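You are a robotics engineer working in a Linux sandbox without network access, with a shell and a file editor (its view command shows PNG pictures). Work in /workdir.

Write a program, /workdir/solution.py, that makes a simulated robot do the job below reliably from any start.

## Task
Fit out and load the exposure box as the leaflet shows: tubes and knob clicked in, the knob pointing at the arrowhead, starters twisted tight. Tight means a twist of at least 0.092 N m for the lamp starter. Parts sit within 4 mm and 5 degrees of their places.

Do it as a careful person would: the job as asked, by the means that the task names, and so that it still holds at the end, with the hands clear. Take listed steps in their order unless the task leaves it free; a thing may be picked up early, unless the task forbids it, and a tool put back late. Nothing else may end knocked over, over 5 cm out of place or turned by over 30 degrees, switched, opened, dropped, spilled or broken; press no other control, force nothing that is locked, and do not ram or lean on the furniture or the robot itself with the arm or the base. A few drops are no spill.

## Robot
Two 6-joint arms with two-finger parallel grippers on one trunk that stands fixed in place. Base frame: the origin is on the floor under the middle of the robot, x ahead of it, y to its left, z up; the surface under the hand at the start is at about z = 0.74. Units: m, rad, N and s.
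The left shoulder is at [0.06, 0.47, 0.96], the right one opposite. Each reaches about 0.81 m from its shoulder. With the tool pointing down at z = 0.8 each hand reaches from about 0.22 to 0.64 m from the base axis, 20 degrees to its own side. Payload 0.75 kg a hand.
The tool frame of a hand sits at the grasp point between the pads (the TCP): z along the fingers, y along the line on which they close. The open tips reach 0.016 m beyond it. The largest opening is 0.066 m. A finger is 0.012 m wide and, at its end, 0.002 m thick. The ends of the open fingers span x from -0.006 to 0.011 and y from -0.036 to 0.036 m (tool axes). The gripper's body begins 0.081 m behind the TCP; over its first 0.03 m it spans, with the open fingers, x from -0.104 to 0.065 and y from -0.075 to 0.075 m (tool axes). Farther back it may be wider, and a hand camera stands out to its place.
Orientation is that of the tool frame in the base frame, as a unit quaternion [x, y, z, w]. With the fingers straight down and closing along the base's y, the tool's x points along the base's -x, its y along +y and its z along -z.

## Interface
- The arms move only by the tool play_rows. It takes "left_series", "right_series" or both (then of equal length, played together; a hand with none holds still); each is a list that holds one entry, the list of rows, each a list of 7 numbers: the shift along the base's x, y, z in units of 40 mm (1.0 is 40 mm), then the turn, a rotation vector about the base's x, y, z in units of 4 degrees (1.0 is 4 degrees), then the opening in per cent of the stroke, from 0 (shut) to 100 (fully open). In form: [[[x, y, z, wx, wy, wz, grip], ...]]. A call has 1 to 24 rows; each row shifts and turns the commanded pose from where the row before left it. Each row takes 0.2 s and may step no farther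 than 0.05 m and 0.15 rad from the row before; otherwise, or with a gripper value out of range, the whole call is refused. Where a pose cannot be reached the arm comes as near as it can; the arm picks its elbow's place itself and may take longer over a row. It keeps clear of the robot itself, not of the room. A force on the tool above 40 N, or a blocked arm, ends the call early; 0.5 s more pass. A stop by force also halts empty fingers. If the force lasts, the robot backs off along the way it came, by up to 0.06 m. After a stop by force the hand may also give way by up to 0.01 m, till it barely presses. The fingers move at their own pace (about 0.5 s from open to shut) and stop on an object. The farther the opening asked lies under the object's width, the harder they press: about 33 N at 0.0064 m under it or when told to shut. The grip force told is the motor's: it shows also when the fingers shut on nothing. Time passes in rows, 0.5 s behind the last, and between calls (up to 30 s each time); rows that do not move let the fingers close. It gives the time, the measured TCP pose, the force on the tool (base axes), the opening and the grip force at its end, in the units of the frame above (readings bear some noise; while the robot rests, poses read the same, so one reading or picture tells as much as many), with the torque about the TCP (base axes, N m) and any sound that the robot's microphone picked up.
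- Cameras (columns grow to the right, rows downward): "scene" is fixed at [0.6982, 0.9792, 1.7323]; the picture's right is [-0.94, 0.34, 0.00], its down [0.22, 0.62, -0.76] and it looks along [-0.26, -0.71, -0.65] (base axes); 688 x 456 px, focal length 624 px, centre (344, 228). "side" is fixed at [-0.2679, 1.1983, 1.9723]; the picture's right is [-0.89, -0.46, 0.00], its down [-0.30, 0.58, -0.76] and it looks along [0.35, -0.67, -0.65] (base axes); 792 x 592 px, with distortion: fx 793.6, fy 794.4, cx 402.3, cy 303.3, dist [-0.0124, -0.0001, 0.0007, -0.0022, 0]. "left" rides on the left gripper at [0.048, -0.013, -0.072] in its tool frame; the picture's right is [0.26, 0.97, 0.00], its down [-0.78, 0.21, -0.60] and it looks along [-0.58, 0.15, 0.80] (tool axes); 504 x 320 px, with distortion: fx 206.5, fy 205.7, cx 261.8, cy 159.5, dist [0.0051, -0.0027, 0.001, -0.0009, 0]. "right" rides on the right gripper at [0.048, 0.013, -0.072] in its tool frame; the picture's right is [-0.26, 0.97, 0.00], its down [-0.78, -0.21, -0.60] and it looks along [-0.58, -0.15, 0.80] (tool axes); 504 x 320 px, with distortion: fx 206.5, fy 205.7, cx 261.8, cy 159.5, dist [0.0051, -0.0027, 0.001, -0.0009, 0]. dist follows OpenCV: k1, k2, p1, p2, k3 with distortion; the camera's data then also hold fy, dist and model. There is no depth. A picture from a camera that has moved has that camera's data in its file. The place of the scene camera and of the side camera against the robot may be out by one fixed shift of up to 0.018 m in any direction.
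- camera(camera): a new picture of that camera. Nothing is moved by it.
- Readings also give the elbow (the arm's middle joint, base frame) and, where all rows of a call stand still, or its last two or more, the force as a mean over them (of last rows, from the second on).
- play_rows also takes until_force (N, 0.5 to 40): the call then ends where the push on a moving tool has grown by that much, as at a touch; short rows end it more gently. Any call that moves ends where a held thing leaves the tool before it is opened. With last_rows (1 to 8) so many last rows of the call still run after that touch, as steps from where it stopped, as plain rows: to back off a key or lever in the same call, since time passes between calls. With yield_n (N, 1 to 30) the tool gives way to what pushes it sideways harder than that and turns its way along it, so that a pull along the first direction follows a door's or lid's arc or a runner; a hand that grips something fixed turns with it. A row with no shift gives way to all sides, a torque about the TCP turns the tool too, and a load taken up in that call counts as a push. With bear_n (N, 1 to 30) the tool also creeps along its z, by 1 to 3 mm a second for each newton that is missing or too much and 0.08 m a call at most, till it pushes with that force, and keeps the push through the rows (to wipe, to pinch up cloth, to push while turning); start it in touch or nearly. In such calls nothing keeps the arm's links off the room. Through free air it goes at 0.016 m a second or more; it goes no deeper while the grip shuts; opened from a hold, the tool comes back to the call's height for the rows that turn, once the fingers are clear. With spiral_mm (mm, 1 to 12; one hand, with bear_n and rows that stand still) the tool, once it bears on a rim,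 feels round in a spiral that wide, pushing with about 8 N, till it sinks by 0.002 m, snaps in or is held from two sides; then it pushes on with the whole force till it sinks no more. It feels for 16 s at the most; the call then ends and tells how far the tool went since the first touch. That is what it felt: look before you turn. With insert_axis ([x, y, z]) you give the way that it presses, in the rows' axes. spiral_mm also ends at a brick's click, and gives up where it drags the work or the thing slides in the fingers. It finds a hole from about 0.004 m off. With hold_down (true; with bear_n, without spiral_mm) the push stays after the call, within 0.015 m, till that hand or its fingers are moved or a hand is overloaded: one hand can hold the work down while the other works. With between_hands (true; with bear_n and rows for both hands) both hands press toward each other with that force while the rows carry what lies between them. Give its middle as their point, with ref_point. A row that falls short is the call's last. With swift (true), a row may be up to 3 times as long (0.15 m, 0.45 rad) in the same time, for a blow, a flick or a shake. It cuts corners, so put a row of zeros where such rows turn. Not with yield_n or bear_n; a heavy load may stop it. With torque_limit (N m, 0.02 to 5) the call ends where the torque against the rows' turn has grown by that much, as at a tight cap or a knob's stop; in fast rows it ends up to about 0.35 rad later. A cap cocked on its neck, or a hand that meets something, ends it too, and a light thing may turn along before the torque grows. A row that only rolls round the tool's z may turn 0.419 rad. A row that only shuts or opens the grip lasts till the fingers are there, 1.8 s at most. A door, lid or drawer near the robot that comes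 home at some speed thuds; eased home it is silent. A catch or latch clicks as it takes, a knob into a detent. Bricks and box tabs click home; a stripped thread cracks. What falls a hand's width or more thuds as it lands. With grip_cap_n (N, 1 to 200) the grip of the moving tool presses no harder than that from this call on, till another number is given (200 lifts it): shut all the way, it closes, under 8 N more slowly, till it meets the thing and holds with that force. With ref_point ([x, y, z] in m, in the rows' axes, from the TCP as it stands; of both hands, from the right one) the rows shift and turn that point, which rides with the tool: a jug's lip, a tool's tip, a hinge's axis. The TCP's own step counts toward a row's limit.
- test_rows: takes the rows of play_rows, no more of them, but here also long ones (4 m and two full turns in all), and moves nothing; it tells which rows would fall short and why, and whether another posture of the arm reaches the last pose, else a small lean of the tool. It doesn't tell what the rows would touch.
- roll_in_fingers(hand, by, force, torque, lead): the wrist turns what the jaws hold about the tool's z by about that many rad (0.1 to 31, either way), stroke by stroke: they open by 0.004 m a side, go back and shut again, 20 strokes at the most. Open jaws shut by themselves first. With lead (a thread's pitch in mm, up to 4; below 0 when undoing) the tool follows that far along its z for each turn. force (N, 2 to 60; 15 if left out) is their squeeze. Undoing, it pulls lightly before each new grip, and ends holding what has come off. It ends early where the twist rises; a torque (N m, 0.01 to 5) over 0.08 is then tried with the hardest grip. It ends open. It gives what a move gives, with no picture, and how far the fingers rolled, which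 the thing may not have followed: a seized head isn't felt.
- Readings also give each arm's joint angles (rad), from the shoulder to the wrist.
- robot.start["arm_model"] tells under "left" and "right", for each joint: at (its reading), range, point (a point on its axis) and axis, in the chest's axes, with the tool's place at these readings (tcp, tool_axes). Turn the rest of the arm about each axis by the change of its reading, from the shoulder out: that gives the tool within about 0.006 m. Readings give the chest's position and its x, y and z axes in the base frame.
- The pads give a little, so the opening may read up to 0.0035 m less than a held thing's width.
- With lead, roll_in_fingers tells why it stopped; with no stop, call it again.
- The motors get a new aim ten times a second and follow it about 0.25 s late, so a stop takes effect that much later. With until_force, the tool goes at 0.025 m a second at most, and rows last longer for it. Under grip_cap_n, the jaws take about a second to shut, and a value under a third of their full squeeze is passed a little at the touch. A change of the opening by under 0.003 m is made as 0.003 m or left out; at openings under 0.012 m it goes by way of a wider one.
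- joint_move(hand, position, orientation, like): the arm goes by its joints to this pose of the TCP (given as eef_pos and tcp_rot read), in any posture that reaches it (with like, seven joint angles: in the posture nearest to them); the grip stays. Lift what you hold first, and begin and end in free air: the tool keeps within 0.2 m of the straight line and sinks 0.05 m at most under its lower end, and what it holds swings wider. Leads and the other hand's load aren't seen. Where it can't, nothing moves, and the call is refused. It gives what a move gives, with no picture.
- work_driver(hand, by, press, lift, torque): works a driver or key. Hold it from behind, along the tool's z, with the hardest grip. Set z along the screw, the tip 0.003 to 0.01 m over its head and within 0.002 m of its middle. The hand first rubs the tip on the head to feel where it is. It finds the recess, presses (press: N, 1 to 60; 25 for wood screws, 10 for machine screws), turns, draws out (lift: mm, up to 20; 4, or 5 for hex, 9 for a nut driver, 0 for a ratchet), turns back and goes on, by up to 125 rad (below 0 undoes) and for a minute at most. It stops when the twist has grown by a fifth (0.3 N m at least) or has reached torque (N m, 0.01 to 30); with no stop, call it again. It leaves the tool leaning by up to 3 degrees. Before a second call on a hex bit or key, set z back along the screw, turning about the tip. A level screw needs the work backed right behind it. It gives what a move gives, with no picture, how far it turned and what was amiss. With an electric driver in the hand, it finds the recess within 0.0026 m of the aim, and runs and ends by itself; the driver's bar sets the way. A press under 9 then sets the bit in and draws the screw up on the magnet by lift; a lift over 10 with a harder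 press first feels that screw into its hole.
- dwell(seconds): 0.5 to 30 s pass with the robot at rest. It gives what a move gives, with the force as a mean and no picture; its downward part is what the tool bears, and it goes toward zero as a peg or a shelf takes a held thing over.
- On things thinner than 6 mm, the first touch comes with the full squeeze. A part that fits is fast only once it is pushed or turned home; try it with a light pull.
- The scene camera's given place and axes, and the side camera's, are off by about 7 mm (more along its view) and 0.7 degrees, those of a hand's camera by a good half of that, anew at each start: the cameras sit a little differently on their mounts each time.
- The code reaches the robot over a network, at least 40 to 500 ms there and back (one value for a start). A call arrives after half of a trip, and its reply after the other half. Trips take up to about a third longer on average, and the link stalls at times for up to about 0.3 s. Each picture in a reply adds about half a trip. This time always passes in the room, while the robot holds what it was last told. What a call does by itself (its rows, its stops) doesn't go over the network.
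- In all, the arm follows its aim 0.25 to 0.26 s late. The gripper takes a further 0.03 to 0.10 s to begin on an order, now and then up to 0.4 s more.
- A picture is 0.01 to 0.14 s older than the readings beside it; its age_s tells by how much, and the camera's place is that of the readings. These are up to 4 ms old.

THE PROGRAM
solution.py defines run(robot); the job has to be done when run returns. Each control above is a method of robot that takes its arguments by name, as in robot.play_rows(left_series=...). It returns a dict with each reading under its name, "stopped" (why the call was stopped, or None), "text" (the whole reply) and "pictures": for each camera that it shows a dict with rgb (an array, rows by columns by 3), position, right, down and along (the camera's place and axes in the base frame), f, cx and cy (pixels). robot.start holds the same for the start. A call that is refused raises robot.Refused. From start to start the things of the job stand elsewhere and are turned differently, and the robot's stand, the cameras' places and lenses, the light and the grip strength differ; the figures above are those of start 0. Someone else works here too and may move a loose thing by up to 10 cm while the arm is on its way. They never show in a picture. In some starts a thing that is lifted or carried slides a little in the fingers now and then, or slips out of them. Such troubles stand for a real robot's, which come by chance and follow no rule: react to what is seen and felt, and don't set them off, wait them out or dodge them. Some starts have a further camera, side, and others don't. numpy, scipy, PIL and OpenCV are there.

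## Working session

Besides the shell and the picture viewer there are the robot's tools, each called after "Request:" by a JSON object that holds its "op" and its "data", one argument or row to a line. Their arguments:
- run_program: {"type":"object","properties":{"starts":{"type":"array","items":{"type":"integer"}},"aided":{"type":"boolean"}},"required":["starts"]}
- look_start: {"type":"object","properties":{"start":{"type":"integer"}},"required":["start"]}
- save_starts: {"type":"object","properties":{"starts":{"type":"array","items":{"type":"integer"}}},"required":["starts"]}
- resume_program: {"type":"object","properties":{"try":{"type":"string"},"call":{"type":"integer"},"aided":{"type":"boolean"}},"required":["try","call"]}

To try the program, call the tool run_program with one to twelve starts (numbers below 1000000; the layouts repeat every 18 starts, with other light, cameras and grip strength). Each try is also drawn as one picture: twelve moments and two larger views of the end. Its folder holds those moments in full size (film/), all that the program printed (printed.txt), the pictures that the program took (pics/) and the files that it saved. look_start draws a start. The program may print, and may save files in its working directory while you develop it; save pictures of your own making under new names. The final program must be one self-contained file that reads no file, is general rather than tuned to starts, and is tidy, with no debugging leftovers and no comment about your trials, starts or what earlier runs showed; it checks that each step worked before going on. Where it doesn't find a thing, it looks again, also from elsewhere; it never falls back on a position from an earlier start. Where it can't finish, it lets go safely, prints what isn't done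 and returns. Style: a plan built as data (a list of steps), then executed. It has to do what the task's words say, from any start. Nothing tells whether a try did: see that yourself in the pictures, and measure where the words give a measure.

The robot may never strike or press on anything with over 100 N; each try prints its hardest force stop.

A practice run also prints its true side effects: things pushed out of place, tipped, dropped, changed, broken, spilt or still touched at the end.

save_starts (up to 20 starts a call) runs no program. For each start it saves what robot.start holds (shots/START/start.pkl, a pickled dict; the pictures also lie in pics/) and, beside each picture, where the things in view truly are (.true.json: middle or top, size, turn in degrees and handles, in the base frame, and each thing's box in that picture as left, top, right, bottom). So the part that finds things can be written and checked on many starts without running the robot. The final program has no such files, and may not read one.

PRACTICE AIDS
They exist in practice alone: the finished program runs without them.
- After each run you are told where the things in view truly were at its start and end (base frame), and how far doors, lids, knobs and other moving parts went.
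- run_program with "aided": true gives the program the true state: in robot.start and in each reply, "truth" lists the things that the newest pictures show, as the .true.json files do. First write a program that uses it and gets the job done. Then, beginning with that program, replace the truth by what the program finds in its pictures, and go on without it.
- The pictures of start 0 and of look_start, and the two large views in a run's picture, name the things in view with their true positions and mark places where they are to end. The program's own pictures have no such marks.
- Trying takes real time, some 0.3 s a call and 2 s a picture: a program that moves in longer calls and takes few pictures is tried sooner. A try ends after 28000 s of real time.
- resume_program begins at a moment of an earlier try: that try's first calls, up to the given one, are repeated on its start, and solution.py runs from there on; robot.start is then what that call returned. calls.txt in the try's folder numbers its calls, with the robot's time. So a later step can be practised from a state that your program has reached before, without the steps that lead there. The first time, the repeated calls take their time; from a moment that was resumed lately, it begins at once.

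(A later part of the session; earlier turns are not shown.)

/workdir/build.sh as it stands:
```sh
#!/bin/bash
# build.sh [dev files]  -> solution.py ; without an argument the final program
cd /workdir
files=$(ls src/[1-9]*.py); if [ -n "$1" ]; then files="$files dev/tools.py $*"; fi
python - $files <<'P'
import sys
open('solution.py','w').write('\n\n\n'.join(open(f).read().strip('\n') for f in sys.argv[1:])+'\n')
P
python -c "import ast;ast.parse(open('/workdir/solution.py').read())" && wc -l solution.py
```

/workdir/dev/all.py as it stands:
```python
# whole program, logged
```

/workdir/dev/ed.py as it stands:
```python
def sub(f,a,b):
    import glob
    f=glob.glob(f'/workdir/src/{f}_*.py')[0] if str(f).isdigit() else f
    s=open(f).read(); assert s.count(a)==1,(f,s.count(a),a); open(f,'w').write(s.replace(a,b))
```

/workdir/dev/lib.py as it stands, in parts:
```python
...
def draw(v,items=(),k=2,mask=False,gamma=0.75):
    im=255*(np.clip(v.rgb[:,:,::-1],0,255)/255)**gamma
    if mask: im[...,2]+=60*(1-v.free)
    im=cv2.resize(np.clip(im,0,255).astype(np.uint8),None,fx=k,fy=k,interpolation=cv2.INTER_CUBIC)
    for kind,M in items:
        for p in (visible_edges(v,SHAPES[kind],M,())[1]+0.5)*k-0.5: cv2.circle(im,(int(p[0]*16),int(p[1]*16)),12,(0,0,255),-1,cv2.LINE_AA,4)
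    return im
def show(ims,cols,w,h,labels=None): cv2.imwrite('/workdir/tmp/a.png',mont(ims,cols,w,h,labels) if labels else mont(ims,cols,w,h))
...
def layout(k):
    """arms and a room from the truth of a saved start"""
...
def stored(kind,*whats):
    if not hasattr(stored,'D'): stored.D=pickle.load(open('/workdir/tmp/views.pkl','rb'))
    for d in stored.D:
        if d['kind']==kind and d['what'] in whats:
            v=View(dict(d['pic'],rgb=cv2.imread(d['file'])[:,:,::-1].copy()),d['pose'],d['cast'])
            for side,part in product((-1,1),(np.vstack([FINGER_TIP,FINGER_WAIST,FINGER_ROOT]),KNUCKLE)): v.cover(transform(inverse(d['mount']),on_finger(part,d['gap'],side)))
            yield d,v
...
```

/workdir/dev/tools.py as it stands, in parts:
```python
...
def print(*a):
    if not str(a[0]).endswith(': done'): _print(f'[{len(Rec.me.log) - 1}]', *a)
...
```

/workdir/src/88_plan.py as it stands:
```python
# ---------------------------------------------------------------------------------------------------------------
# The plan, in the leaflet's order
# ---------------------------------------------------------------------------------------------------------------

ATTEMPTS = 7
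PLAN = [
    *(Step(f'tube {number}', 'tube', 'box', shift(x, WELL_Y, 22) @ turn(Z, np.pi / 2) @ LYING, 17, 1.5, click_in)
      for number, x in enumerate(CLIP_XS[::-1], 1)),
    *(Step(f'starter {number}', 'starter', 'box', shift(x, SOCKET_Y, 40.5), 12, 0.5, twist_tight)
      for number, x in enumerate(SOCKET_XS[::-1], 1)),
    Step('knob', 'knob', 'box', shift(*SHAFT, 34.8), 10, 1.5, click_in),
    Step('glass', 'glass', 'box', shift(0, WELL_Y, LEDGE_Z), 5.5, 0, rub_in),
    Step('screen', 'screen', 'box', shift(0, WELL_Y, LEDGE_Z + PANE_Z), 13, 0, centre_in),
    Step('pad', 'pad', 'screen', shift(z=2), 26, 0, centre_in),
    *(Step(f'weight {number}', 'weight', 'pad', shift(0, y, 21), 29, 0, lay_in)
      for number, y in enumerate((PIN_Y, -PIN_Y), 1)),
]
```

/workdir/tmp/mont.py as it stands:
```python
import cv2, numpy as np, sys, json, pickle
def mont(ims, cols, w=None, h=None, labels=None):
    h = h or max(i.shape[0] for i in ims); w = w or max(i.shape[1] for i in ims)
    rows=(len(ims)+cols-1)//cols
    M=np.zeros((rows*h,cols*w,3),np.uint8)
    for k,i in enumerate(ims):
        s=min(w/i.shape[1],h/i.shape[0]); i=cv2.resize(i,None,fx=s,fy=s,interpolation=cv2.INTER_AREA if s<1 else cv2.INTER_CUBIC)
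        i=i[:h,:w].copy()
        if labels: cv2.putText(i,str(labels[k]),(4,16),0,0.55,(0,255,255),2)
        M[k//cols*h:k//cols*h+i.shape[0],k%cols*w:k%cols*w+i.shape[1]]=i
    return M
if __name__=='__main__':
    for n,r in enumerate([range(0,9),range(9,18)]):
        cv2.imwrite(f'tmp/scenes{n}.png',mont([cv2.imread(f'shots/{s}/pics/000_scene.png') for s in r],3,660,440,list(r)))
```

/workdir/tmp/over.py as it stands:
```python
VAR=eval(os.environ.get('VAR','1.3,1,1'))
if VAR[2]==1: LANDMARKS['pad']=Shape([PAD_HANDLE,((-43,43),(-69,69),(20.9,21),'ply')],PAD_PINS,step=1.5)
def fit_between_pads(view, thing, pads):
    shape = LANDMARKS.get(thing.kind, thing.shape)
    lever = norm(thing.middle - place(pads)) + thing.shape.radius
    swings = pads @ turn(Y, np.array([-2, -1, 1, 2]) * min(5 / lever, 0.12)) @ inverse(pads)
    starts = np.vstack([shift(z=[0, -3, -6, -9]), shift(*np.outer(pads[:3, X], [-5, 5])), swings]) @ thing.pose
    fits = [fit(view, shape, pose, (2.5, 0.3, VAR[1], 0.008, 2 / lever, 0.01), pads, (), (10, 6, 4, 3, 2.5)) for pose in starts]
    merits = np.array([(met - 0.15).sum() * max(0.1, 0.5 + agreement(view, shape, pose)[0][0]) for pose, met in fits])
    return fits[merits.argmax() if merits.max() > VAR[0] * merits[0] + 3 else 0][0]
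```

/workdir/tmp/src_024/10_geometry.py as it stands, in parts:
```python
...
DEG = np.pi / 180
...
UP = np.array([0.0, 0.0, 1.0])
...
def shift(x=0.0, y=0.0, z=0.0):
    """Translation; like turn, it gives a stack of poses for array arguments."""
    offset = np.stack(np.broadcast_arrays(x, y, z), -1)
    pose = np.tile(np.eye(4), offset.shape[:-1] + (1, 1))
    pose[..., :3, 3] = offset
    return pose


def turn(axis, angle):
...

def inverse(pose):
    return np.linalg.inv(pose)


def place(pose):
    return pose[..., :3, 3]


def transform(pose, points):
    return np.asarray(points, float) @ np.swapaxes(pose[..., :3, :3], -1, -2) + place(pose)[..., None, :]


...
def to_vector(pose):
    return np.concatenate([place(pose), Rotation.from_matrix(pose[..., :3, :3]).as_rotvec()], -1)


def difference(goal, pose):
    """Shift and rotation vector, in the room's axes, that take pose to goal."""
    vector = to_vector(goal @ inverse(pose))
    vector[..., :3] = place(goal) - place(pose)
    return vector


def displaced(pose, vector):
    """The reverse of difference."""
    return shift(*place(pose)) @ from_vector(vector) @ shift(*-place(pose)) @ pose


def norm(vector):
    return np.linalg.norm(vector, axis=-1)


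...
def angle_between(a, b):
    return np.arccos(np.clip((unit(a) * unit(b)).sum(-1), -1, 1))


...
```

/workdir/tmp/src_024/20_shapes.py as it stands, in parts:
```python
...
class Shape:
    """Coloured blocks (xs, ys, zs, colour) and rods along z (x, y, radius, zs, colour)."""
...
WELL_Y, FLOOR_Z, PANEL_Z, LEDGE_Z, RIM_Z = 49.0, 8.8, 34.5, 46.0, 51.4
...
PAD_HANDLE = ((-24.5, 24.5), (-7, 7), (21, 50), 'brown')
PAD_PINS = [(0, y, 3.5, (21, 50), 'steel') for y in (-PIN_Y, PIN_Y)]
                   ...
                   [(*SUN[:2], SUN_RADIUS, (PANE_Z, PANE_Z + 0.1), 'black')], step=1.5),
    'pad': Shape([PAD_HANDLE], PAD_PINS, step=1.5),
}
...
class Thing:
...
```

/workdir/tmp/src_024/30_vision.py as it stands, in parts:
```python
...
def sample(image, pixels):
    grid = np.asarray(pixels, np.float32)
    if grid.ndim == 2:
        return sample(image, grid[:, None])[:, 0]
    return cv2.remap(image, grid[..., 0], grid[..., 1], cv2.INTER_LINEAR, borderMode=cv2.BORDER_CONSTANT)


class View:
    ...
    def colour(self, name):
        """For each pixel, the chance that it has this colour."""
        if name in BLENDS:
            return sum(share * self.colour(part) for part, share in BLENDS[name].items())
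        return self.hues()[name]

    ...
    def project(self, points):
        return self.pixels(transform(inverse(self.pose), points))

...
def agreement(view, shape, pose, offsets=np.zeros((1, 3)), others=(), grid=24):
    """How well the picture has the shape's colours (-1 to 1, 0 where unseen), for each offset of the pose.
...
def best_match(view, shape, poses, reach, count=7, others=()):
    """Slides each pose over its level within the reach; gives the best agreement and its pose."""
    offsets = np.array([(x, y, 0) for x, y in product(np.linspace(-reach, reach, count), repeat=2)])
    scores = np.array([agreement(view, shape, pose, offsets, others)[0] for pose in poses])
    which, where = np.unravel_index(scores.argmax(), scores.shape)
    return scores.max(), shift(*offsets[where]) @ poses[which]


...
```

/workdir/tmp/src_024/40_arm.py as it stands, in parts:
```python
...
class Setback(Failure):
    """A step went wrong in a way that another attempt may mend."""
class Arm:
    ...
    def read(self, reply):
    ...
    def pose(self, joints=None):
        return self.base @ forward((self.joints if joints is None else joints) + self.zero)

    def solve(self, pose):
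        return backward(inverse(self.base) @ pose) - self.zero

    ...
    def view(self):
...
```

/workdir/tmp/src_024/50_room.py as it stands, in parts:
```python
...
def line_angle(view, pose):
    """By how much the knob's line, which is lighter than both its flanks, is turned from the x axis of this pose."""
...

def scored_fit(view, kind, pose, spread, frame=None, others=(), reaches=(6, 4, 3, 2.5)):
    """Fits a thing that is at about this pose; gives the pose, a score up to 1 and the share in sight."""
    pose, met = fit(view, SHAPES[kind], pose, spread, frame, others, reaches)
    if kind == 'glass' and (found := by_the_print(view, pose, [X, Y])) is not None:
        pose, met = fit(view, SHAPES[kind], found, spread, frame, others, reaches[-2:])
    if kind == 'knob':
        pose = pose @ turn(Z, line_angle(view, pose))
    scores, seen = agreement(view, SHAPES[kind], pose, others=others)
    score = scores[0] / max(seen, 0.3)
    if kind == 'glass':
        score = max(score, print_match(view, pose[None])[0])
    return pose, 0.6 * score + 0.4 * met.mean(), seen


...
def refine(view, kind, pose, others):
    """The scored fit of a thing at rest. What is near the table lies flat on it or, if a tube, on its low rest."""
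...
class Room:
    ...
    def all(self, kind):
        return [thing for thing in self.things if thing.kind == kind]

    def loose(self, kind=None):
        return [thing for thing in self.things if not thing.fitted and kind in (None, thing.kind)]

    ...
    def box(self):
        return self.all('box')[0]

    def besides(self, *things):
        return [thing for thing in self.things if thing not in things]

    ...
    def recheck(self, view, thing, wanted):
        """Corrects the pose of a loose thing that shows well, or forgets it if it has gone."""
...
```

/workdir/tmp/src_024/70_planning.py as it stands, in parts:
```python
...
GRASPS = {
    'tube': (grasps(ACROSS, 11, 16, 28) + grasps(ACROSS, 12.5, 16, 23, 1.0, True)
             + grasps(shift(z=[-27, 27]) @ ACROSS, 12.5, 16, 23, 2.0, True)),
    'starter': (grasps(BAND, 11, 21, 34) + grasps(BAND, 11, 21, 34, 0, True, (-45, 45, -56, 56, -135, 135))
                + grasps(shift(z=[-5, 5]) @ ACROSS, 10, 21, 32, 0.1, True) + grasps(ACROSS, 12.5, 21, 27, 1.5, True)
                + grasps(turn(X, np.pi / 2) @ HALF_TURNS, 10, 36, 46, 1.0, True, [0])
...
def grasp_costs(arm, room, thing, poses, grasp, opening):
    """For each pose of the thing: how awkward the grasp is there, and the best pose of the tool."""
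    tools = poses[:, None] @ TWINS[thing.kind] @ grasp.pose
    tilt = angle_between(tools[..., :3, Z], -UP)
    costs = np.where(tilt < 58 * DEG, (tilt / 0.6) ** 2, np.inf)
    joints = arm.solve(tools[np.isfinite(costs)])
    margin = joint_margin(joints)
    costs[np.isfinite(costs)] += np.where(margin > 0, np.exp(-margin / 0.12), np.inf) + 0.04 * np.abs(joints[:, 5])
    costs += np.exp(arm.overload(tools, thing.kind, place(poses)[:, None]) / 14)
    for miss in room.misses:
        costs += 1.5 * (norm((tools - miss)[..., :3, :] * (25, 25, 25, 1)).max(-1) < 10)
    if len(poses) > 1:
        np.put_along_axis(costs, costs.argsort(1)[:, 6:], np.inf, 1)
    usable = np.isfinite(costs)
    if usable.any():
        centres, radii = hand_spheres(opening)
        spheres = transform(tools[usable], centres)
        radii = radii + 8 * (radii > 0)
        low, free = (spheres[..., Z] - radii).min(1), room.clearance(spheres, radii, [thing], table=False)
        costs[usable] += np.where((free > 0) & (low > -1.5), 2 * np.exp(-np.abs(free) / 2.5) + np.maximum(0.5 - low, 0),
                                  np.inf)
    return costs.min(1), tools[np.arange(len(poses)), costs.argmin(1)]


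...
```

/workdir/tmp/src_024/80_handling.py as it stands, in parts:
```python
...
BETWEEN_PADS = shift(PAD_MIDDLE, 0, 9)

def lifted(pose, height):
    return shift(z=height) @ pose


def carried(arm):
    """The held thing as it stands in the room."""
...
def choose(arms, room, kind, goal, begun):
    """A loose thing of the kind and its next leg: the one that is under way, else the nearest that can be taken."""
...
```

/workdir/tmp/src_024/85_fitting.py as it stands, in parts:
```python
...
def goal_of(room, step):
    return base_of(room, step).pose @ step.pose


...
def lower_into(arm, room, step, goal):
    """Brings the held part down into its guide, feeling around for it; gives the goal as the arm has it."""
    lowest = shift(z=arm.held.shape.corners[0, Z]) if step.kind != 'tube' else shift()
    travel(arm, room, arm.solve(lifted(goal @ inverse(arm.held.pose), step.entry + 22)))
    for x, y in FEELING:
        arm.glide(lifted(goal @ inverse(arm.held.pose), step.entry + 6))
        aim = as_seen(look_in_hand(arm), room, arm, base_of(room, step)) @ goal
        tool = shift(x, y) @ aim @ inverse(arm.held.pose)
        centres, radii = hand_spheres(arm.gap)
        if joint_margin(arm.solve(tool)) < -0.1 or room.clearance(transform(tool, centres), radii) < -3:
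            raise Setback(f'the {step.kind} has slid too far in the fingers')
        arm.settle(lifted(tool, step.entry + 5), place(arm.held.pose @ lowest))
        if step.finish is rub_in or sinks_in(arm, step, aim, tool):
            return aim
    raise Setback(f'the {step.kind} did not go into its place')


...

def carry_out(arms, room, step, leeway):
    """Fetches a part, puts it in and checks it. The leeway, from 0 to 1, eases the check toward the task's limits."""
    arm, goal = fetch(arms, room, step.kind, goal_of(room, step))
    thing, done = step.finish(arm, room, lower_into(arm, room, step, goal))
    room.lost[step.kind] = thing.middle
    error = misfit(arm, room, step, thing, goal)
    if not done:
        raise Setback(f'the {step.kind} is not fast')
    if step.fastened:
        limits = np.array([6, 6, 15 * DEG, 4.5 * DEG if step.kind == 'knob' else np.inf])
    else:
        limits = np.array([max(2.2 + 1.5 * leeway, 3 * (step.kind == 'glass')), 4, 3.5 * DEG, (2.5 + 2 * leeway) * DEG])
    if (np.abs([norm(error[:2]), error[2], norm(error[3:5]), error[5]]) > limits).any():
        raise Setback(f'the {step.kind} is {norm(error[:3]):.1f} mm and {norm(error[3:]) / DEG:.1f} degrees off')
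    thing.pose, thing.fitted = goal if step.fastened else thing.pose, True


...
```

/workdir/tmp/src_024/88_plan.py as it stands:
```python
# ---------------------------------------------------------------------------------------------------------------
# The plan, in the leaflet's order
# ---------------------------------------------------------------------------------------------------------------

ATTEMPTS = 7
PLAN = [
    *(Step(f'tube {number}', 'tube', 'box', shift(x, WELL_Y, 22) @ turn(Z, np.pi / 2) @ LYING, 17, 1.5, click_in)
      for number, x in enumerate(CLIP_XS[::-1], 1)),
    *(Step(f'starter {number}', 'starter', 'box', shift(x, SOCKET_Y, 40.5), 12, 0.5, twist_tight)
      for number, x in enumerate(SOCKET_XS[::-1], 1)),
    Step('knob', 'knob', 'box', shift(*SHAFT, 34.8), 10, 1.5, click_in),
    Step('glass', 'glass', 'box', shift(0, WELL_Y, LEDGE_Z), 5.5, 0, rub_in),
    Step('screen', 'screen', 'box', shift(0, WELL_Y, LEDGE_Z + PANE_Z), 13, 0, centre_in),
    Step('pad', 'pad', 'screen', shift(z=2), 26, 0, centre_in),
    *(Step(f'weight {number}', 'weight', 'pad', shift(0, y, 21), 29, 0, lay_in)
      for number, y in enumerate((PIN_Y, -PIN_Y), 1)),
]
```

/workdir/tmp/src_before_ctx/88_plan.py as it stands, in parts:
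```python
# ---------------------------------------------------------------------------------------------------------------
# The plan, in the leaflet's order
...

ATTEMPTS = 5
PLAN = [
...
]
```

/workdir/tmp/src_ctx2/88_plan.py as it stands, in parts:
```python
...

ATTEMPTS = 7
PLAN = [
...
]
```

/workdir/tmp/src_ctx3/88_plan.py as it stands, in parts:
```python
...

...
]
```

```bash
cd /workdir && rm tmp/over.py && python - <<'P'
exec(open('dev/ed.py').read())
sub(20,"    'pad': Shape([PAD_HANDLE], PAD_PINS, step=1.5),","    'pad': Shape([((-43, 43), (-69, 69), (20.9, 21), 'ply'), PAD_HANDLE], PAD_PINS, step=1.5),")
P
cat > tmp/t93.py <<'P'
# hover views: the present recheck from the logged prior; error against the truth
exec(open('/workdir/dev/lib.py').read())
if os.path.exists('/workdir/tmp/over.py'): exec(open('/workdir/tmp/over.py').read())
np.set_printoptions(precision=1)
for k in sys.argv[1].split(','):
    E=[]; gone=0
    for d,v in stored(k,'hover'):
        room=Room(); room.things=[Thing(*x) for x in d['things']]; c=room.loose(k)
        if not c: continue
        t=min(c,key=lambda t:norm(place(t.pose)-place(d['true'])))
        if norm(place(t.pose)-place(d['true']))>12: continue
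        e0=place(t.pose)-place(d['true']); room.recheck(v,t,True)
        if t not in room.things: gone+=1; print('   gone',d['run'],d['i'],e0); continue
        e=(place(t.pose)-place(d['true']))@d['tool'][:3,:3]; E.append(e)
        if norm(e[:2])>3 or abs(e[2])>4: print('  ',d['run'],d['i'],'prior',e0@d['tool'][:3,:3],'->',e)
    E=np.array(E); print(k,len(E),'gone',gone,'med',np.median(E,0),'sd',E.std(0))
P
(python tmp/t63.py tube,weight,knob,screen 1 > tmp/o1.txt &); python tmp/t93.py tube,starter,weight,knob,pad,screen,glass; cat tmp/o1.txt
```

```text
   017_start3 90 prior [ 0.7 -0.3 -1. ] -> [-3.1 -0.4 -0.8]
   017_start3 145 prior [ 2.8 -0.1  3.6] -> [-3.7  0.6  0.3]
   018_start20 76 prior [1.3 0.  0.8] -> [1.7 6.9 3.2]
   018_start20 84 prior [-1.2  3.8  2.2] -> [ 6.5 -1.9  3.4]
   018_start20 86 prior [ 4.4 -2.   4.5] -> [ 6.4 -1.9  3.2]
   018_start20 120 prior [-4.3 -4.   2.7] -> [1.7 9.9 1.7]
   018_start20 123 prior [-1.  -9.3  4.6] -> [-13.1  -3.7   2.7]
   018_start20 126 prior [9.2 4.3 3. ] -> [2.7 8.9 1.8]
   018_start20 129 prior [-2.1 -8.3  4.2] -> [ 6.6 -3.7  2.5]
   018_start20 135 prior [-1.9 -8.1  4.4] -> [-8.3 -3.   0.8]
   018_start20 138 prior [8.2 3.3 1.1] -> [3.  8.7 1.3]
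   018_start20 153 prior [-3.9 -1.4  2.3] -> [ 4.2 -3.7  3.3]
   018_start20 163 prior [-3.4 -1.5  1.1] -> [-0.8  8.5  1.5]
   018_start20 165 prior [-0.7  8.4  2.6] -> [4.3 7.6 3.1]
   018_start20 180 prior [-4.5  1.3 -1. ] -> [-4.3 -0.4  0.5]
   018_start30 130 prior [ 1.3  8.4 -0.9] -> [-4.9 -0.2  1. ]
   018_start34 99 prior [-4.3  0.4  5.4] -> [-6.7  0.6  3.3]
   020_start38 76 prior [-1.5 -0.1  1.4] -> [-2.7 -3.   1.9]
   020_start38 115 prior [-1.2  0.6  0.3] -> [-1.6 -3.   1.2]
   020_start53 116 prior [-0.5 -1.  -0.3] -> [-3.  -2.9  0.4]
   024_start64 176 prior [ 0.1  0.5 -0.6] -> [-7.7 -3.4 -0.9]
   024_start64 178 prior [-7.7 -3.4 -0.8] -> [-8.7 -2.4  0.1]
tube 110 gone 0 med [-0.5 -0.   0.6] sd [2.6 2.3 1.4]
   017_start8 289 prior [ 0.5 -0.5 -0.1] -> [-3.3  0.  -0.4]
   018_start18 228 prior [0.2 1.4 0.5] -> [-3.2 -0.8  3.4]
   018_start34 261 prior [-1.9 -0.2  2.3] -> [-3.3 -0.5  1.7]
   018_start34 329 prior [-2.3 -2.3  1.1] -> [-2.4 -1.9  1.6]
   020_start38 302 prior [-2.9  2.9 -0.5] -> [-3.1 -0.5  0.4]
starter 131 gone 0 med [-0.3 -0.2  0.9] sd [1.2 0.7 1. ]
   020_start38 761 prior [2.6 3.1 1.2] -> [2.8 1.6 0.2]
   020_start38 788 prior [ 3.4 -0.1 -0.1] -> [ 3.6  1.4 -0.3]
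weight 47 gone 0 med [ 0.5 -0.3 -0.5] sd [1.  0.8 0.6]
knob 18 gone 0 med [-0.4 -0.1 -0.5] sd [1.  1.1 0.8]
pad 29 gone 0 med [0.3 0.3 0.2] sd [0.6 0.9 0.8]
   017_start8 379 prior [-0.1 -0.2 -0.8] -> [-8.  -0.  -0.3]
screen 15 gone 0 med [ 0.1 -0.   0.3] sd [2.2 0.8 1. ]
   018_start29 623 prior [-3.9 -2.2 -7. ] -> [-0.2  3.  -8.6]
   020_start49 582 prior [-1.  -2.6 -0.1] -> [-2.9 -1.  -0. ]
   023_start36 78 prior [-9.2 -0.9  0.2] -> [-5.4  0.3 -0.3]
   023_start36 110 prior [-4.5 -0.1 -0.3] -> [-4.8 -0.1  0.3]
   023_start36 141 prior [-4.6 -0.3  0.4] -> [-4.4 -0.3  0.2]
   023_start36 172 prior [-5.4 -1.5  0.2] -> [-4.5  0.4  0.5]
   024_start64 385 prior [-0.1  2.8 -0.1] -> [-1.6  3.8  1.7]
glass 58 gone 0 med [-0.6  0.1  0.3] sd [1.7 1.1 1.5]
```

```bash
cd /workdir && cat tmp/o1.txt; cat > tmp/t94.py <<'P'
exec(open('/workdir/dev/lib.py').read())
np.set_printoptions(precision=1)
want=[tuple(a.split(':')) for a in sys.argv[2:]]; k=sys.argv[1]; ims=[]
for d,v in stored(k,'hover'):
    if (d['run'],str(d['i'])) not in want: continue
    room=Room(); room.things=[Thing(*x) for x in d['things']]; t=min(room.loose(k),key=lambda t:norm(place(t.pose)-place(d['true']))); others=room.besides(t)
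    for name,P0 in ('prior',t.pose),('match',best_match(v,t.shape,[t.pose],12,13,others)[1]),('true',d['true']):
        P,s,seen=refine(v,k,P0,others); print(d['run'],d['i'],name,(place(P0)-place(d['true']))@d['tool'][:3,:3],(place(P)-place(d['true']))@d['tool'][:3,:3],difference(P,P0)[5]/DEG,round(s,2),round(seen,2),agreement(v,t.shape,P,others=others)[0])
        ims.append(draw(v,[(k,P)],2))
show(ims,3,504,320)
P
python tmp/t94.py tube 024_start64:176 018_start34:99 018_start30:130 017_start3:145
```

```text
tube 24
   none   med [-0.5 -0.   0.3  0.8] sd [1.  0.4 0.5 0.4] max [3.1 0.8 1.2 1.6] bad 1
   down4  med [ 0.2 -0.   0.2  0.6] sd [1.6 0.5 1.1 0.4] max [3.3 0.9 2.4 1.3] bad 4
   down8  med [-0.6 -0.1  0.5  0.7] sd [1.1 0.4 0.5 0.4] max [2.8 0.8 1.5 1.6] bad 1
   side5  med [ 0.4 -0.   0.1  1.1] sd [1.4 0.4 0.6 0.5] max [3.1 0.9 1.2 2.4] bad 2
   swing  med [-1.2 -0.   0.4  0.6] sd [1.5 0.4 0.6 0.6] max [3.3 0.8 2.3 2.4] bad 3
   prior  med [-0.9  0.1  0.7  0. ] sd [1.  0.4 0.9 0. ] max [2.5 0.9 2.9 0. ] bad 1
weight 33
   none   med [-0.2  0.  -0.3 -0.1] sd [0.8 0.5 0.7 0.4] max [1.7 1.2 1.8 0.9] bad 0
   down4  med [-0.3  0.  -0.3 -0. ] sd [0.8 0.5 0.7 0.5] max [1.7 1.2 1.7 2.1] bad 0
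   down8  med [-0.2  0.  -0.3 -0.1] sd [0.8 0.5 0.7 0.3] max [1.7 1.2 1.7 0.7] bad 0
   side5  med [-0.3  0.  -0.3 -0.1] sd [0.8 0.5 0.7 0.3] max [1.7 1.2 1.8 0.8] bad 0
   swing  med [-0.1  0.  -0.3  0.1] sd [0.9 0.5 0.7 1.5] max [1.8 1.2 1.8 4.7] bad 0
   prior  med [ 0.   0.1 -0.3  0. ] sd [1.8 0.5 0.8 0. ] max [4.3 1.1 1.9 0. ] bad 7
knob 12
   none   med [-0.6 -0.3  0.4  0.2] sd [0.7 0.4 0.7 0.5] max [1.6 1.  1.5 1.2] bad 0
   down4  med [-0.5 -0.2 -0.8  0.4] sd [1.4 0.4 1.4 1.4] max [3.  0.9 3.3 3.5] bad 1
   down8  med [-0.6 -0.1 -0.3  0.2] sd [0.8 0.4 0.9 0.8] max [1.5 1.  1.8 1.8] bad 0
   side5  med [-0.4 -0.3  0.3  0.6] sd [0.8 0.4 0.8 2. ] max [1.9 1.  1.5 5.1] bad 1
   swing  med [-0.3 -0.3  0.3  3.3] sd [0.8 0.4 0.7 2.9] max [1.6 0.9 1.1 9.5] bad 2
   prior  med [-0.8 -0.   0.8  0. ] sd [0.9 0.4 0.8 0. ] max [1.8 0.6 1.8 0. ] bad 0
screen 10
   none   med [-0.3 -0.2 -0.1  0.3] sd [0.6 0.5 0.5 0.3] max [1.5 1.1 0.9 0.8] bad 0
   down4  med [-0.3 -0.2  0.1  0.2] sd [0.6 0.5 0.7 0.2] max [1.2 1.1 1.6 0.6] bad 0
   down8  med [-0.4 -0.3  0.1  0.3] sd [0.7 0.5 0.5 0.3] max [1.7 1.2 1.  0.8] bad 0
   side5  med [-0.2 -0.2  0.1  0.3] sd [2.3 0.5 0.7 0.5] max [4.1 1.1 1.1 1.5] bad 3
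   swing  med [-0.  -0.2  0.1  0.5] sd [1.3 0.5 0.5 0.6] max [2.8 1.1 1.1 1.8] bad 1
   prior  med [-0.3 -0.1  0.   0. ] sd [0.7 0.5 0.8 0. ] max [1.4 1.1 2.  0. ] bad 0
017_start3 145 prior [ 2.8 -0.1  3.6] [ 4.7  0.6 -0.5] -0.15268245112102388 0.66 0.72 [0.5]
017_start3 145 match [-7.2  0.3  3.4] [-3.7  0.6  0.3] -0.1908604164469913 0.77 0.78 [0.6]
017_start3 145 true [0. 0. 0.] [-2.2  0.7 -1. ] 0.44247186230890695 0.81 0.77 [0.6]
018_start30 130 prior [ 1.3  8.4 -0.9] [ 1.2  7.4 -2.1] 0.12722731002969942 0.08 0.73 [0.1]
018_start30 130 match [-4.7  0.3 -1. ] [-4.9 -0.2  1. ] -0.05211226988350282 0.77 0.73 [0.6]
018_start30 130 true [0. 0. 0.] [-0.5 -0.2  0.8] 0.062346669018143445 0.86 0.66 [0.5]
018_start34 99 prior [-4.3  0.4  5.4] [-6.7  0.6  3.3] -0.03389821105981592 0.66 0.42 [0.3]
018_start34 99 match [-11.4   1.    5.4] [-11.9   0.7   3.4] -0.038509330701071695 0.6 0.49 [0.3]
018_start34 99 true [0. 0. 0.] [-1.5  0.6  2.9] -0.28743964496376156 0.76 0.38 [0.3]
024_start64 176 prior [ 0.1  0.5 -0.6] [ 2.1 -0.7 -1.6] -2.9703080277947733 0.26 0.73 [0.2]
024_start64 176 match [-6.5 -2.6 -0.7] [-7.7 -3.4 -0.9] -0.2990693787718083 0.53 0.85 [0.5]
024_start64 176 true [0. 0. 0.] [ 1.9 -3.2 -1.3] -0.5785539131981947 0.47 0.71 [0.4]
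```

View /workdir/tmp/a.png

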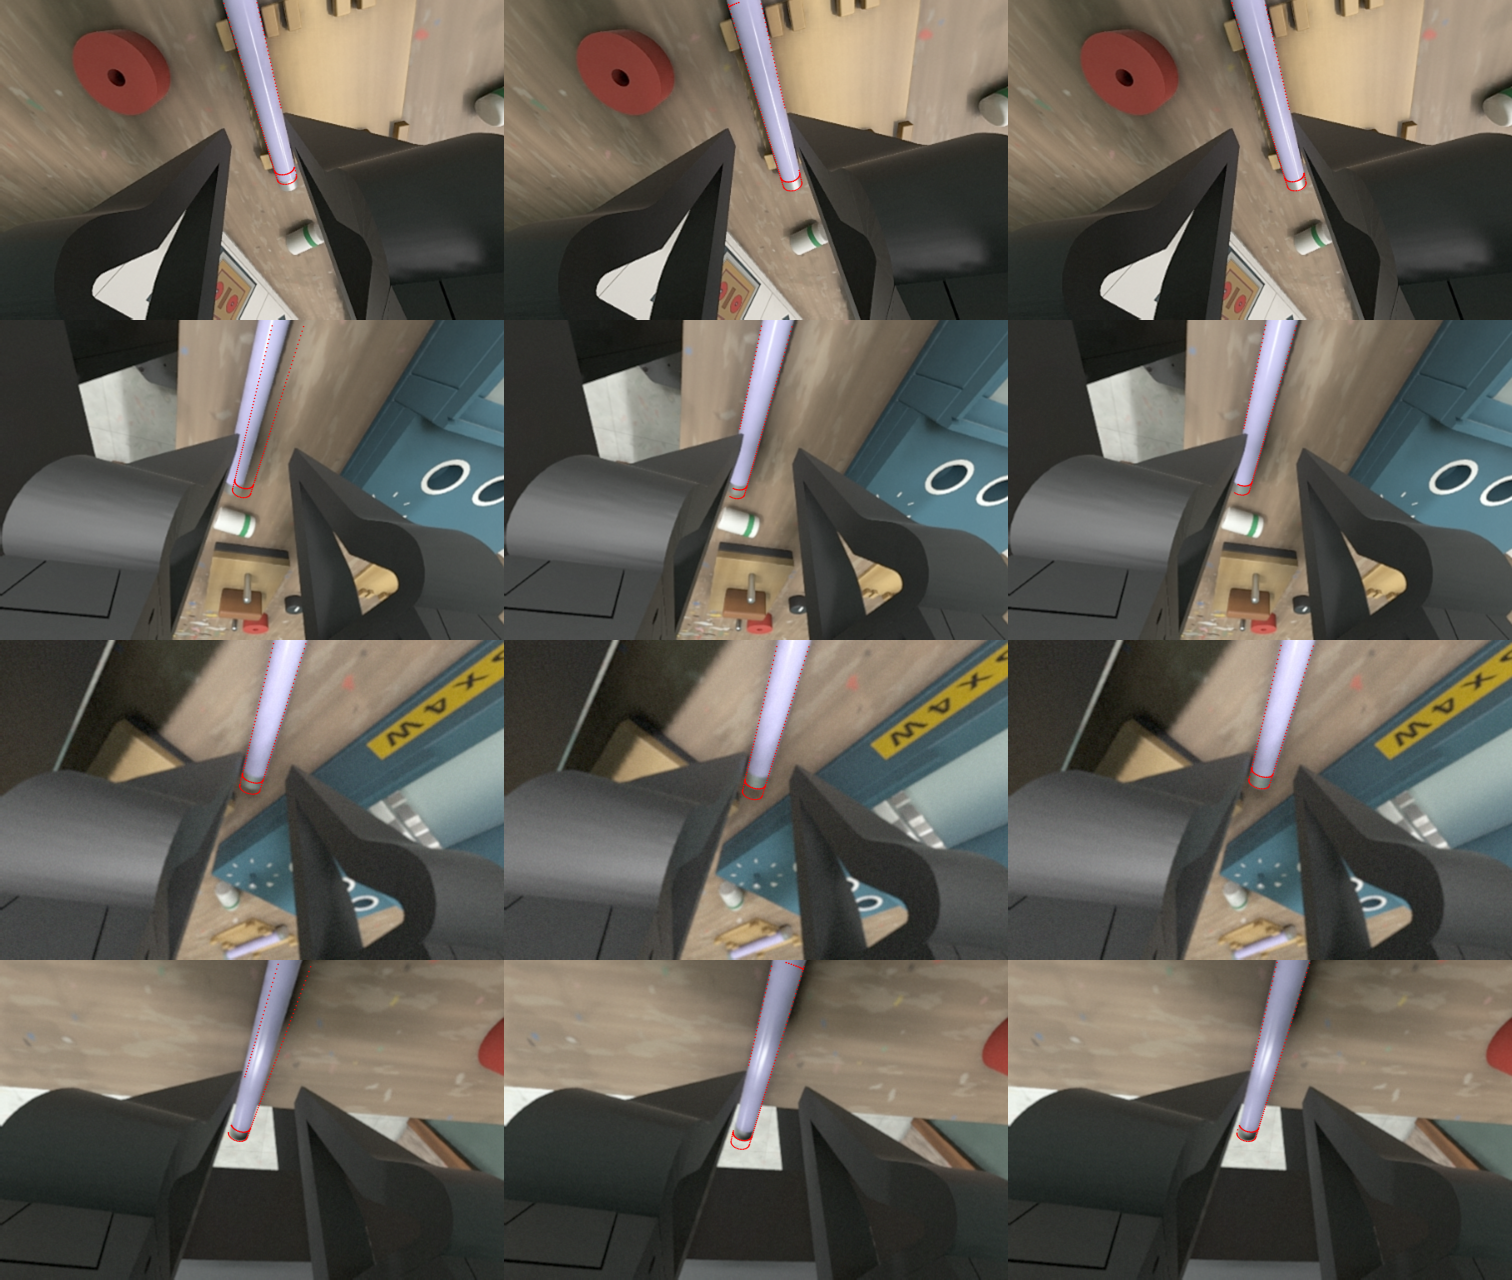

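```bash
cd /workdir && cat > tmp/t95.py <<'P'
exec(open('/workdir/dev/lib.py').read())
np.set_printoptions(precision=1)
def lamp_offset(view, pose):
    """By how much the tube's lilac part is slid along the z axis of this pose."""
    eye = place(inverse(pose) @ view.pose)
    along, slides = np.arange(-75, 75, 0.25), np.arange(-13, 13.1, 0.25)
    skin = turn(Z, np.arctan2(eye[Y], eye[X]) + np.linspace(-0.8, 0.8, 7))[:, None] @ shift(7.9, 0, along)
    pixels = view.project(transform(pose, place(skin)))
    votes = ((2 * sample(view.colour('lilac'), pixels) - 1) * sample(view.free, pixels)).mean(0)
    return slides[((np.abs(along - slides[:, None]) < 58) @ votes - 0.1 * np.abs(slides)).argmax()]
for what in 'hover','hand':
  E=[]
  for d,v in stored('tube',what):
    if d['run'] in('018_start20','018_start18'): continue
    if what=='hover':
        room=Room(); room.things=[Thing(*x) for x in d['things']]; c=room.loose('tube')
        if not c: continue
        t=min(c,key=lambda t:norm(place(t.pose)-place(d['true'])))
        if norm(place(t.pose)-place(d['true']))>12: continue
        room.recheck(v,t,True); P=t.pose
    else: P=fit_between_pads(v,Thing('tube',d['prior']),d['tool']@BETWEEN_PADS)
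    f=lambda P:((place(P)-place(d['true']))@d['tool'][:3,:3])[0]
    e=[f(P)]+[f(P@shift(z=s)@shift(z=lamp_offset(v,P@shift(z=s)))) for s in(0,-6,6)]; E.append(e)
    if max(map(abs,e))>3.5: print(d['run'],d['i'],np.array(e))
  E=np.array(E); print(what,len(E),np.median(E,0),E.std(0),abs(E).max(0))
P
python tmp/t95.py
```

```text
017_start3 90 [-3.1 -3.6 -3.6 -3.6]
017_start3 145 [-3.7 -3.5 -3.5 -3.5]
018_start30 130 [-4.9 -1.4 -1.4 -1.4]
018_start34 99 [-6.7 -2.2 -2.2 -2.2]
024_start59 150 [ 0.  0.  6. -6.]
024_start64 176 [-7.7  0.6 -0.7  0.6]
024_start64 178 [-8.7  0.1 -1.7  0.1]
hover 93 [-0.7 -0.9 -0.9 -0.9] [1.8 1.2 1.4 1.3] [8.7 3.6 6.  6. ]
020_start38 84 [-3.1  6.4  6.4  3.9]
024_start59 118 [ 0.5 12.  12.   7.5]
024_start64 185 [-9.2  0.5  0.5 -2.2]
hand 47 [-0.7 -0.9 -0.9 -1. ] [1.6 2.4 2.3 1.7] [ 9.2 12.  12.   7.5]
```

```bash
cd /workdir && cat > tmp/t96.py <<'P'
# plan of every layout: legs with tilt, elbow at pick / leave (lifted 30)
exec(open('/workdir/dev/lib.py').read())
exec(open('/workdir/src/88_plan.py').read())
from multiprocessing import Pool
def job(k):
    arms,room=layout(k); o=f'{k:2d} '; legs=0; worst=9
    for step in PLAN:
        goal=goal_of(room,step); begun=place(goal); s=''
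        for n in range(5):
            if not room.loose(step.kind): s+='?'; break
            try: thing,leg=choose(arms,room,step.kind,goal,begun)
            except Setback: s+='NONE'; break
            end=leg.end@leg.grasp.pose; e=[leg.arm.solve(lifted(T,30))[2] for T in(leg.tool,end)]; worst=min(worst,*e)
            s+=f"{leg.arm.side[0]}{angle_between(leg.tool[:3,Z],-UP)/DEG:.0f}"+(f'/{angle_between(end[:3,Z],-UP)/DEG:.0f}' if step.kind=='starter' and not leg.last else '')+(f'g{GRASPS[step.kind].index(leg.grasp)}' if step.kind=='glass' else '')+(f'!{min(e):.2f}' if min(e)<.55 else '')+' '
            thing.pose=leg.end; begun=thing.middle; legs+=1
            if leg.last: thing.fitted=True; break
        else: s+='LOOP'
        if not room.all(step.kind): room.things.append(Thing(step.kind,goal,True))
        o+=f'{step.kind[:2]}[{s.strip()}] '
    return o+f'legs {legs}'
print(*Pool(2).map(job,range(18)),sep='\n')
P
time python tmp/t96.py
```

```text
 0 tu[r0] tu[r0] tu[r0] st[r0] st[r0/0 r45/45 r0] st[r0/0 r45/45 r0] kn[r0] gl[l0g21] sc[l0] pa[r0] we[r12] we[r0] legs 16
 1 tu[r12] tu[r12] tu[r12] st[r0/0 r45/45 r0] st[r0] st[r45/45 r0] kn[r0] gl[l0g14] sc[l0] pa[r12!0.50] we[r0] we[r24] legs 15
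 2 tu[r10 l0] tu[r10 l0] tu[r0 l0] st[r0/0 r45/45 r12!0.45] st[r12] st[r0/0 r45/45 r0] kn[r0] gl[l12g16] sc[l0] pa[r0 l0] we[r0 l0] we[r0 l0!0.52] legs 22
 3 tu[r0 l0] tu[r0 l0] tu[r0 l0] st[r12] st[r34/56 r0] st[r34/56 r0] kn[r0] gl[l12g2] sc[l0] pa[r0 l0] we[r0 l0] we[r24] legs 19
 4 tu[r0 l0] tu[r0 l0] tu[r0 l0] st[r0/0 r45/45 r12] st[r0/0 r45/45 r0] st[r34/56 r0] kn[r0] gl[l0g21] sc[l0] pa[r0 l0] we[r24] we[r0 l0] legs 22
 5 tu[r0 l0] tu[r0 l0] tu[r20 l0] st[r0/0 r0/0 r45/45 r12] st[r0/0 r45/45 r0] st[r0] kn[r0] gl[l12g16] sc[l0] pa[r0 l0] we[r0 l0] we[r24] legs 22
 6 tu[r10 l0] tu[r10 l0] tu[r23 l0] st[r24/24 r45/45 l24] st[r0/0 r45/45 l12!0.53] st[r45/45 l12] kn[r0] gl[l12g51 l0g21] sc[l0] pa[r0 l0] we[l0] we[r0 l0] legs 23
 7 tu[r12] tu[r12] tu[r16] st[r0] st[r12/12 r45/45 r0] st[r45/45 r0] kn[r0] gl[l0g14] sc[l0] pa[r12!0.50] we[r0] we[r24] legs 15
 8 tu[r0 l10] tu[r24] tu[r0 l10] st[r0/0 r45/45 r0] st[r0] st[r45/45 r0] kn[r0] gl[l0g14] sc[l0] pa[r0 l0] we[r12] we[r12 l0] legs 19
 9 tu[r0] tu[r0] tu[r0] st[r0/0 r45/45 r0] st[r0/0 r34/56 r0] st[r45/45 r0] kn[r0] gl[l0g14] sc[l0] pa[r0] we[r12] we[r0] legs 17
10 tu[r0 l0] tu[r20 l0] tu[r20 l0] st[r12] st[r0] st[r34/56 r0] kn[r0] gl[l0g14] sc[l0] pa[r12 l0] we[l0] we[r24] legs 17
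11 tu[r10 l0] tu[r10 l0] tu[r16 l0] st[r12/12 r45/45 l24] st[r0/0 r45/45 l12!0.53] st[r12] kn[r0] gl[l24g10] sc[l0] pa[r0 l0] we[r0 l0] we[r0 l0] legs 22
12 tu[r0 l0] tu[r10 l0] tu[r10 l0] st[r12!0.45] st[r0/0 r45/45 r12] st[r45/45 r12] kn[r0] gl[l0g14] sc[l0] pa[r0 l0] we[r0 l0] we[r0 l0] legs 21
13 tu[r0 l0] tu[r0 l0] tu[r12 l0] st[r0/0 r45/45 r12!0.45] st[r0/0 r45/45 r12] st[r0/0 r45/45 r0] kn[r0] gl[l0g7] sc[l0] pa[r0 l0] we[l0] we[r0 l0] legs 23
14 tu[r0 l0] tu[r10 l0] tu[r10 l0] st[r0/0 r45/45 r12!0.46] st[r12/12 r45/45 r12] st[r0] kn[r0] gl[l0g14] sc[l0] pa[r0 l0] we[r0 l0!0.51] we[r0 l0] legs 22
15 tu[r0 l0] tu[r0 l0] tu[r0 l0] st[r12/12 r45/45 r12!0.46] st[r0/0 r45/45 r12] st[r34/56 r0] kn[r0] gl[l0g14] sc[l0] pa[r0 l0] we[r24 l0] we[r0 l0] legs 23
16 tu[r0 l10] tu[r0 l10] tu[r23 l10] st[r45/45 r12] st[r45/45 r0] st[r45/45 r0] kn[r0] gl[l0g14] sc[l0] pa[l0] we[r12 l0] we[r24] legs 19
17 tu[r0] tu[r0] tu[r10] st[r0/0 r45/45 r0] st[r0/0 r45/45 r0] st[r0] kn[r0] gl[l0g14] sc[l0] pa[r0] we[r12] we[r0] legs 16
real	4m49.732s
user	9m15.112s
sys	0m12.337s
```

```bash
cd /workdir && python - <<'P'
exec(open('dev/ed.py').read())
sub(50,'''def scored_fit(''','''def lamp_offset(view, pose):
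    """By how much the tube's lilac part is slid along the z axis of this pose."""
    eye = place(inverse(pose) @ view.pose)
    along, slides = np.arange(-300, 300) / 4, np.arange(-52, 53) / 4
    skin = turn(Z, np.arctan2(eye[Y], eye[X]) + np.linspace(-0.8, 0.8, 7))[:, None] @ shift(7.9, 0, along)
    pixels = view.project(transform(pose, place(skin)))
    votes = ((2 * sample(view.colour('lilac'), pixels) - 1) * sample(view.free, pixels)).mean(0)
    return slides[((np.abs(along - slides[:, None]) < 58) @ votes - 0.1 * np.abs(slides)).argmax()]


def scored_fit(''')
sub(50,'''        pose = pose @ turn(Z, line_angle(view, pose))
    scores''','''        pose = pose @ turn(Z, line_angle(view, pose))
    if kind == 'tube':
        pose = pose @ shift(z=lamp_offset(view, pose))
    scores''')
sub(70,"    joints = arm.solve(tools[np.isfinite(costs)])","    joints = arm.solve(lifted(tools[np.isfinite(costs)], 25))")
sub(80,'''def lifted(pose, height):
    return shift(z=height) @ pose


''','')
sub(10,'''def inverse(pose):''','''def lifted(pose, height):
    return shift(z=height) @ pose


def inverse(pose):''')
sub(85,"raise Setback(f'the {step.kind} has slid too far in the fingers')","raise Setback(f'the hand cannot take the {step.kind} to its place as it lies in the fingers')")
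sub(85,'''def carry_out(''','''def over_the_well(room, pose):
    """The pose, at its own height, centred on the box's well and squared with it."""
    well = room.box.pose @ shift(y=WELL_Y)
    offset = to_vector(inverse(well) @ pose)
    return well @ shift(z=offset[Z]) @ turn(Z, np.pi * np.rint(offset[5] / np.pi))


def carry_out(''')
sub(85,'''    thing, done = step.finish(arm, room, lower_into(arm, room, step, goal))
''','''    drift = lower_into(arm, room, step, goal) @ inverse(goal)
    if step.finish is centre_in:
        goal = over_the_well(room, goal)
    thing, done = step.finish(arm, room, drift @ goal)
''')
sub(85,"    thing.pose, thing.fitted = goal if step.fastened else thing.pose, True","    thing.pose, thing.fitted = goal if step.fastened else displaced(goal, error * (1, 1, 0, 0, 0, 1)), True")
P
grep -n "shift(z=[a-z0-9 *.()=' -]*) @ " src/*.py | head; python tmp/t93.py tube | tail -12 & (./build.sh dev/all.py && timeout 500 python dev/mock.py 4); wait
```

```text
src/10_geometry.py:48:    return shift(z=height) @ pose
src/50_room.py:24:    'tube': Looks(3, 'lilac', (0, 0, 0), (500, 3200), 15, 0.42, headings(shift(z=9) @ LYING, 24, np.pi)),
src/50_room.py:26:                     np.vstack([headings(shift(z=10.5) @ LYING, 16), [shift(z=18), shift(z=18) @ DOWN]])),
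src/50_room.py:137:    return scored_fit(view, kind, shift(z=2.3 * (kind == 'tube') - bottom) @ level, spread, others=others)
src/60_motion.py:95:    cameras = shift(*point) @ rays @ shift(z=-distance) @ turn(X, np.arcsin(SIGHT_LINE[Y]))
src/70_planning.py:44:    'knob': (grasps(shift(z=11) @ HALF_TURNS, 11, 30, 44)
src/70_planning.py:45:             + grasps(shift(z=11) @ turn(Z, np.delete(circle(24), [0, 12])), 11, 30, 42, 0.15)),
src/70_planning.py:48:    'pad': grasps(shift(z=38) @ HALF_TURNS, 5, 14, 32) + grasps(shift(z=38) @ turn(Z, circle(4)[1::2]), 7, 49, 62, 0.7),
1994 solution.py
   018_start20 135 prior [-1.9 -8.1  4.4] -> [ 4.7 -2.9  0.8]
   018_start20 138 prior [8.2 3.3 1.1] -> [3.2 8.7 1.3]
   018_start20 153 prior [-3.9 -1.4  2.3] -> [ 9.5 -3.7  3.3]
   018_start20 163 prior [-3.4 -1.5  1.1] -> [0.4 8.5 1.8]
   018_start20 165 prior [-0.7  8.4  2.6] -> [4.8 7.6 3.1]
   020_start38 76 prior [-1.5 -0.1  1.4] -> [-2.3 -2.9  1.8]
   020_start38 115 prior [-1.2  0.6  0.3] -> [-1.3 -3.   1.2]
   020_start53 116 prior [-0.5 -1.  -0.3] -> [-3.  -2.9  0.4]
   024_start58 90 prior [ 0.6 -0.7 -1. ] -> [-3.2 -1.2  2.4]
   024_start58 123 prior [ 1.5  0.4 -1. ] -> [-3.3 -0.5  2.1]
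   024_start64 176 prior [ 0.1  0.5 -0.6] -> [ 0.6 -3.4 -0.8]
tube 110 gone 0 med [-0.7 -0.   0.6] sd [2.7 2.3 1.4]
[227] starter 1, attempt 1: the starter does not show in its place
[239] starter 1, attempt 2: the fingers did not shut on the starter
[250] starter 1, attempt 3: the fingers did not shut on the starter
[261] starter 1, attempt 4: the fingers did not shut on the starter
[272] starter 1, attempt 5: the fingers did not shut on the starter
[338] starter 1, attempt 6: the starter does not show in its place
[404] starter 1, attempt 7: the starter does not show in its place
[404] Stopped: gave up on starter 1. Not done: starter 1, starter 2, starter 3, knob, glass, screen, pad, weight 1, weight 2.
time 735.7000000000218 cpu 141 calls 408
```

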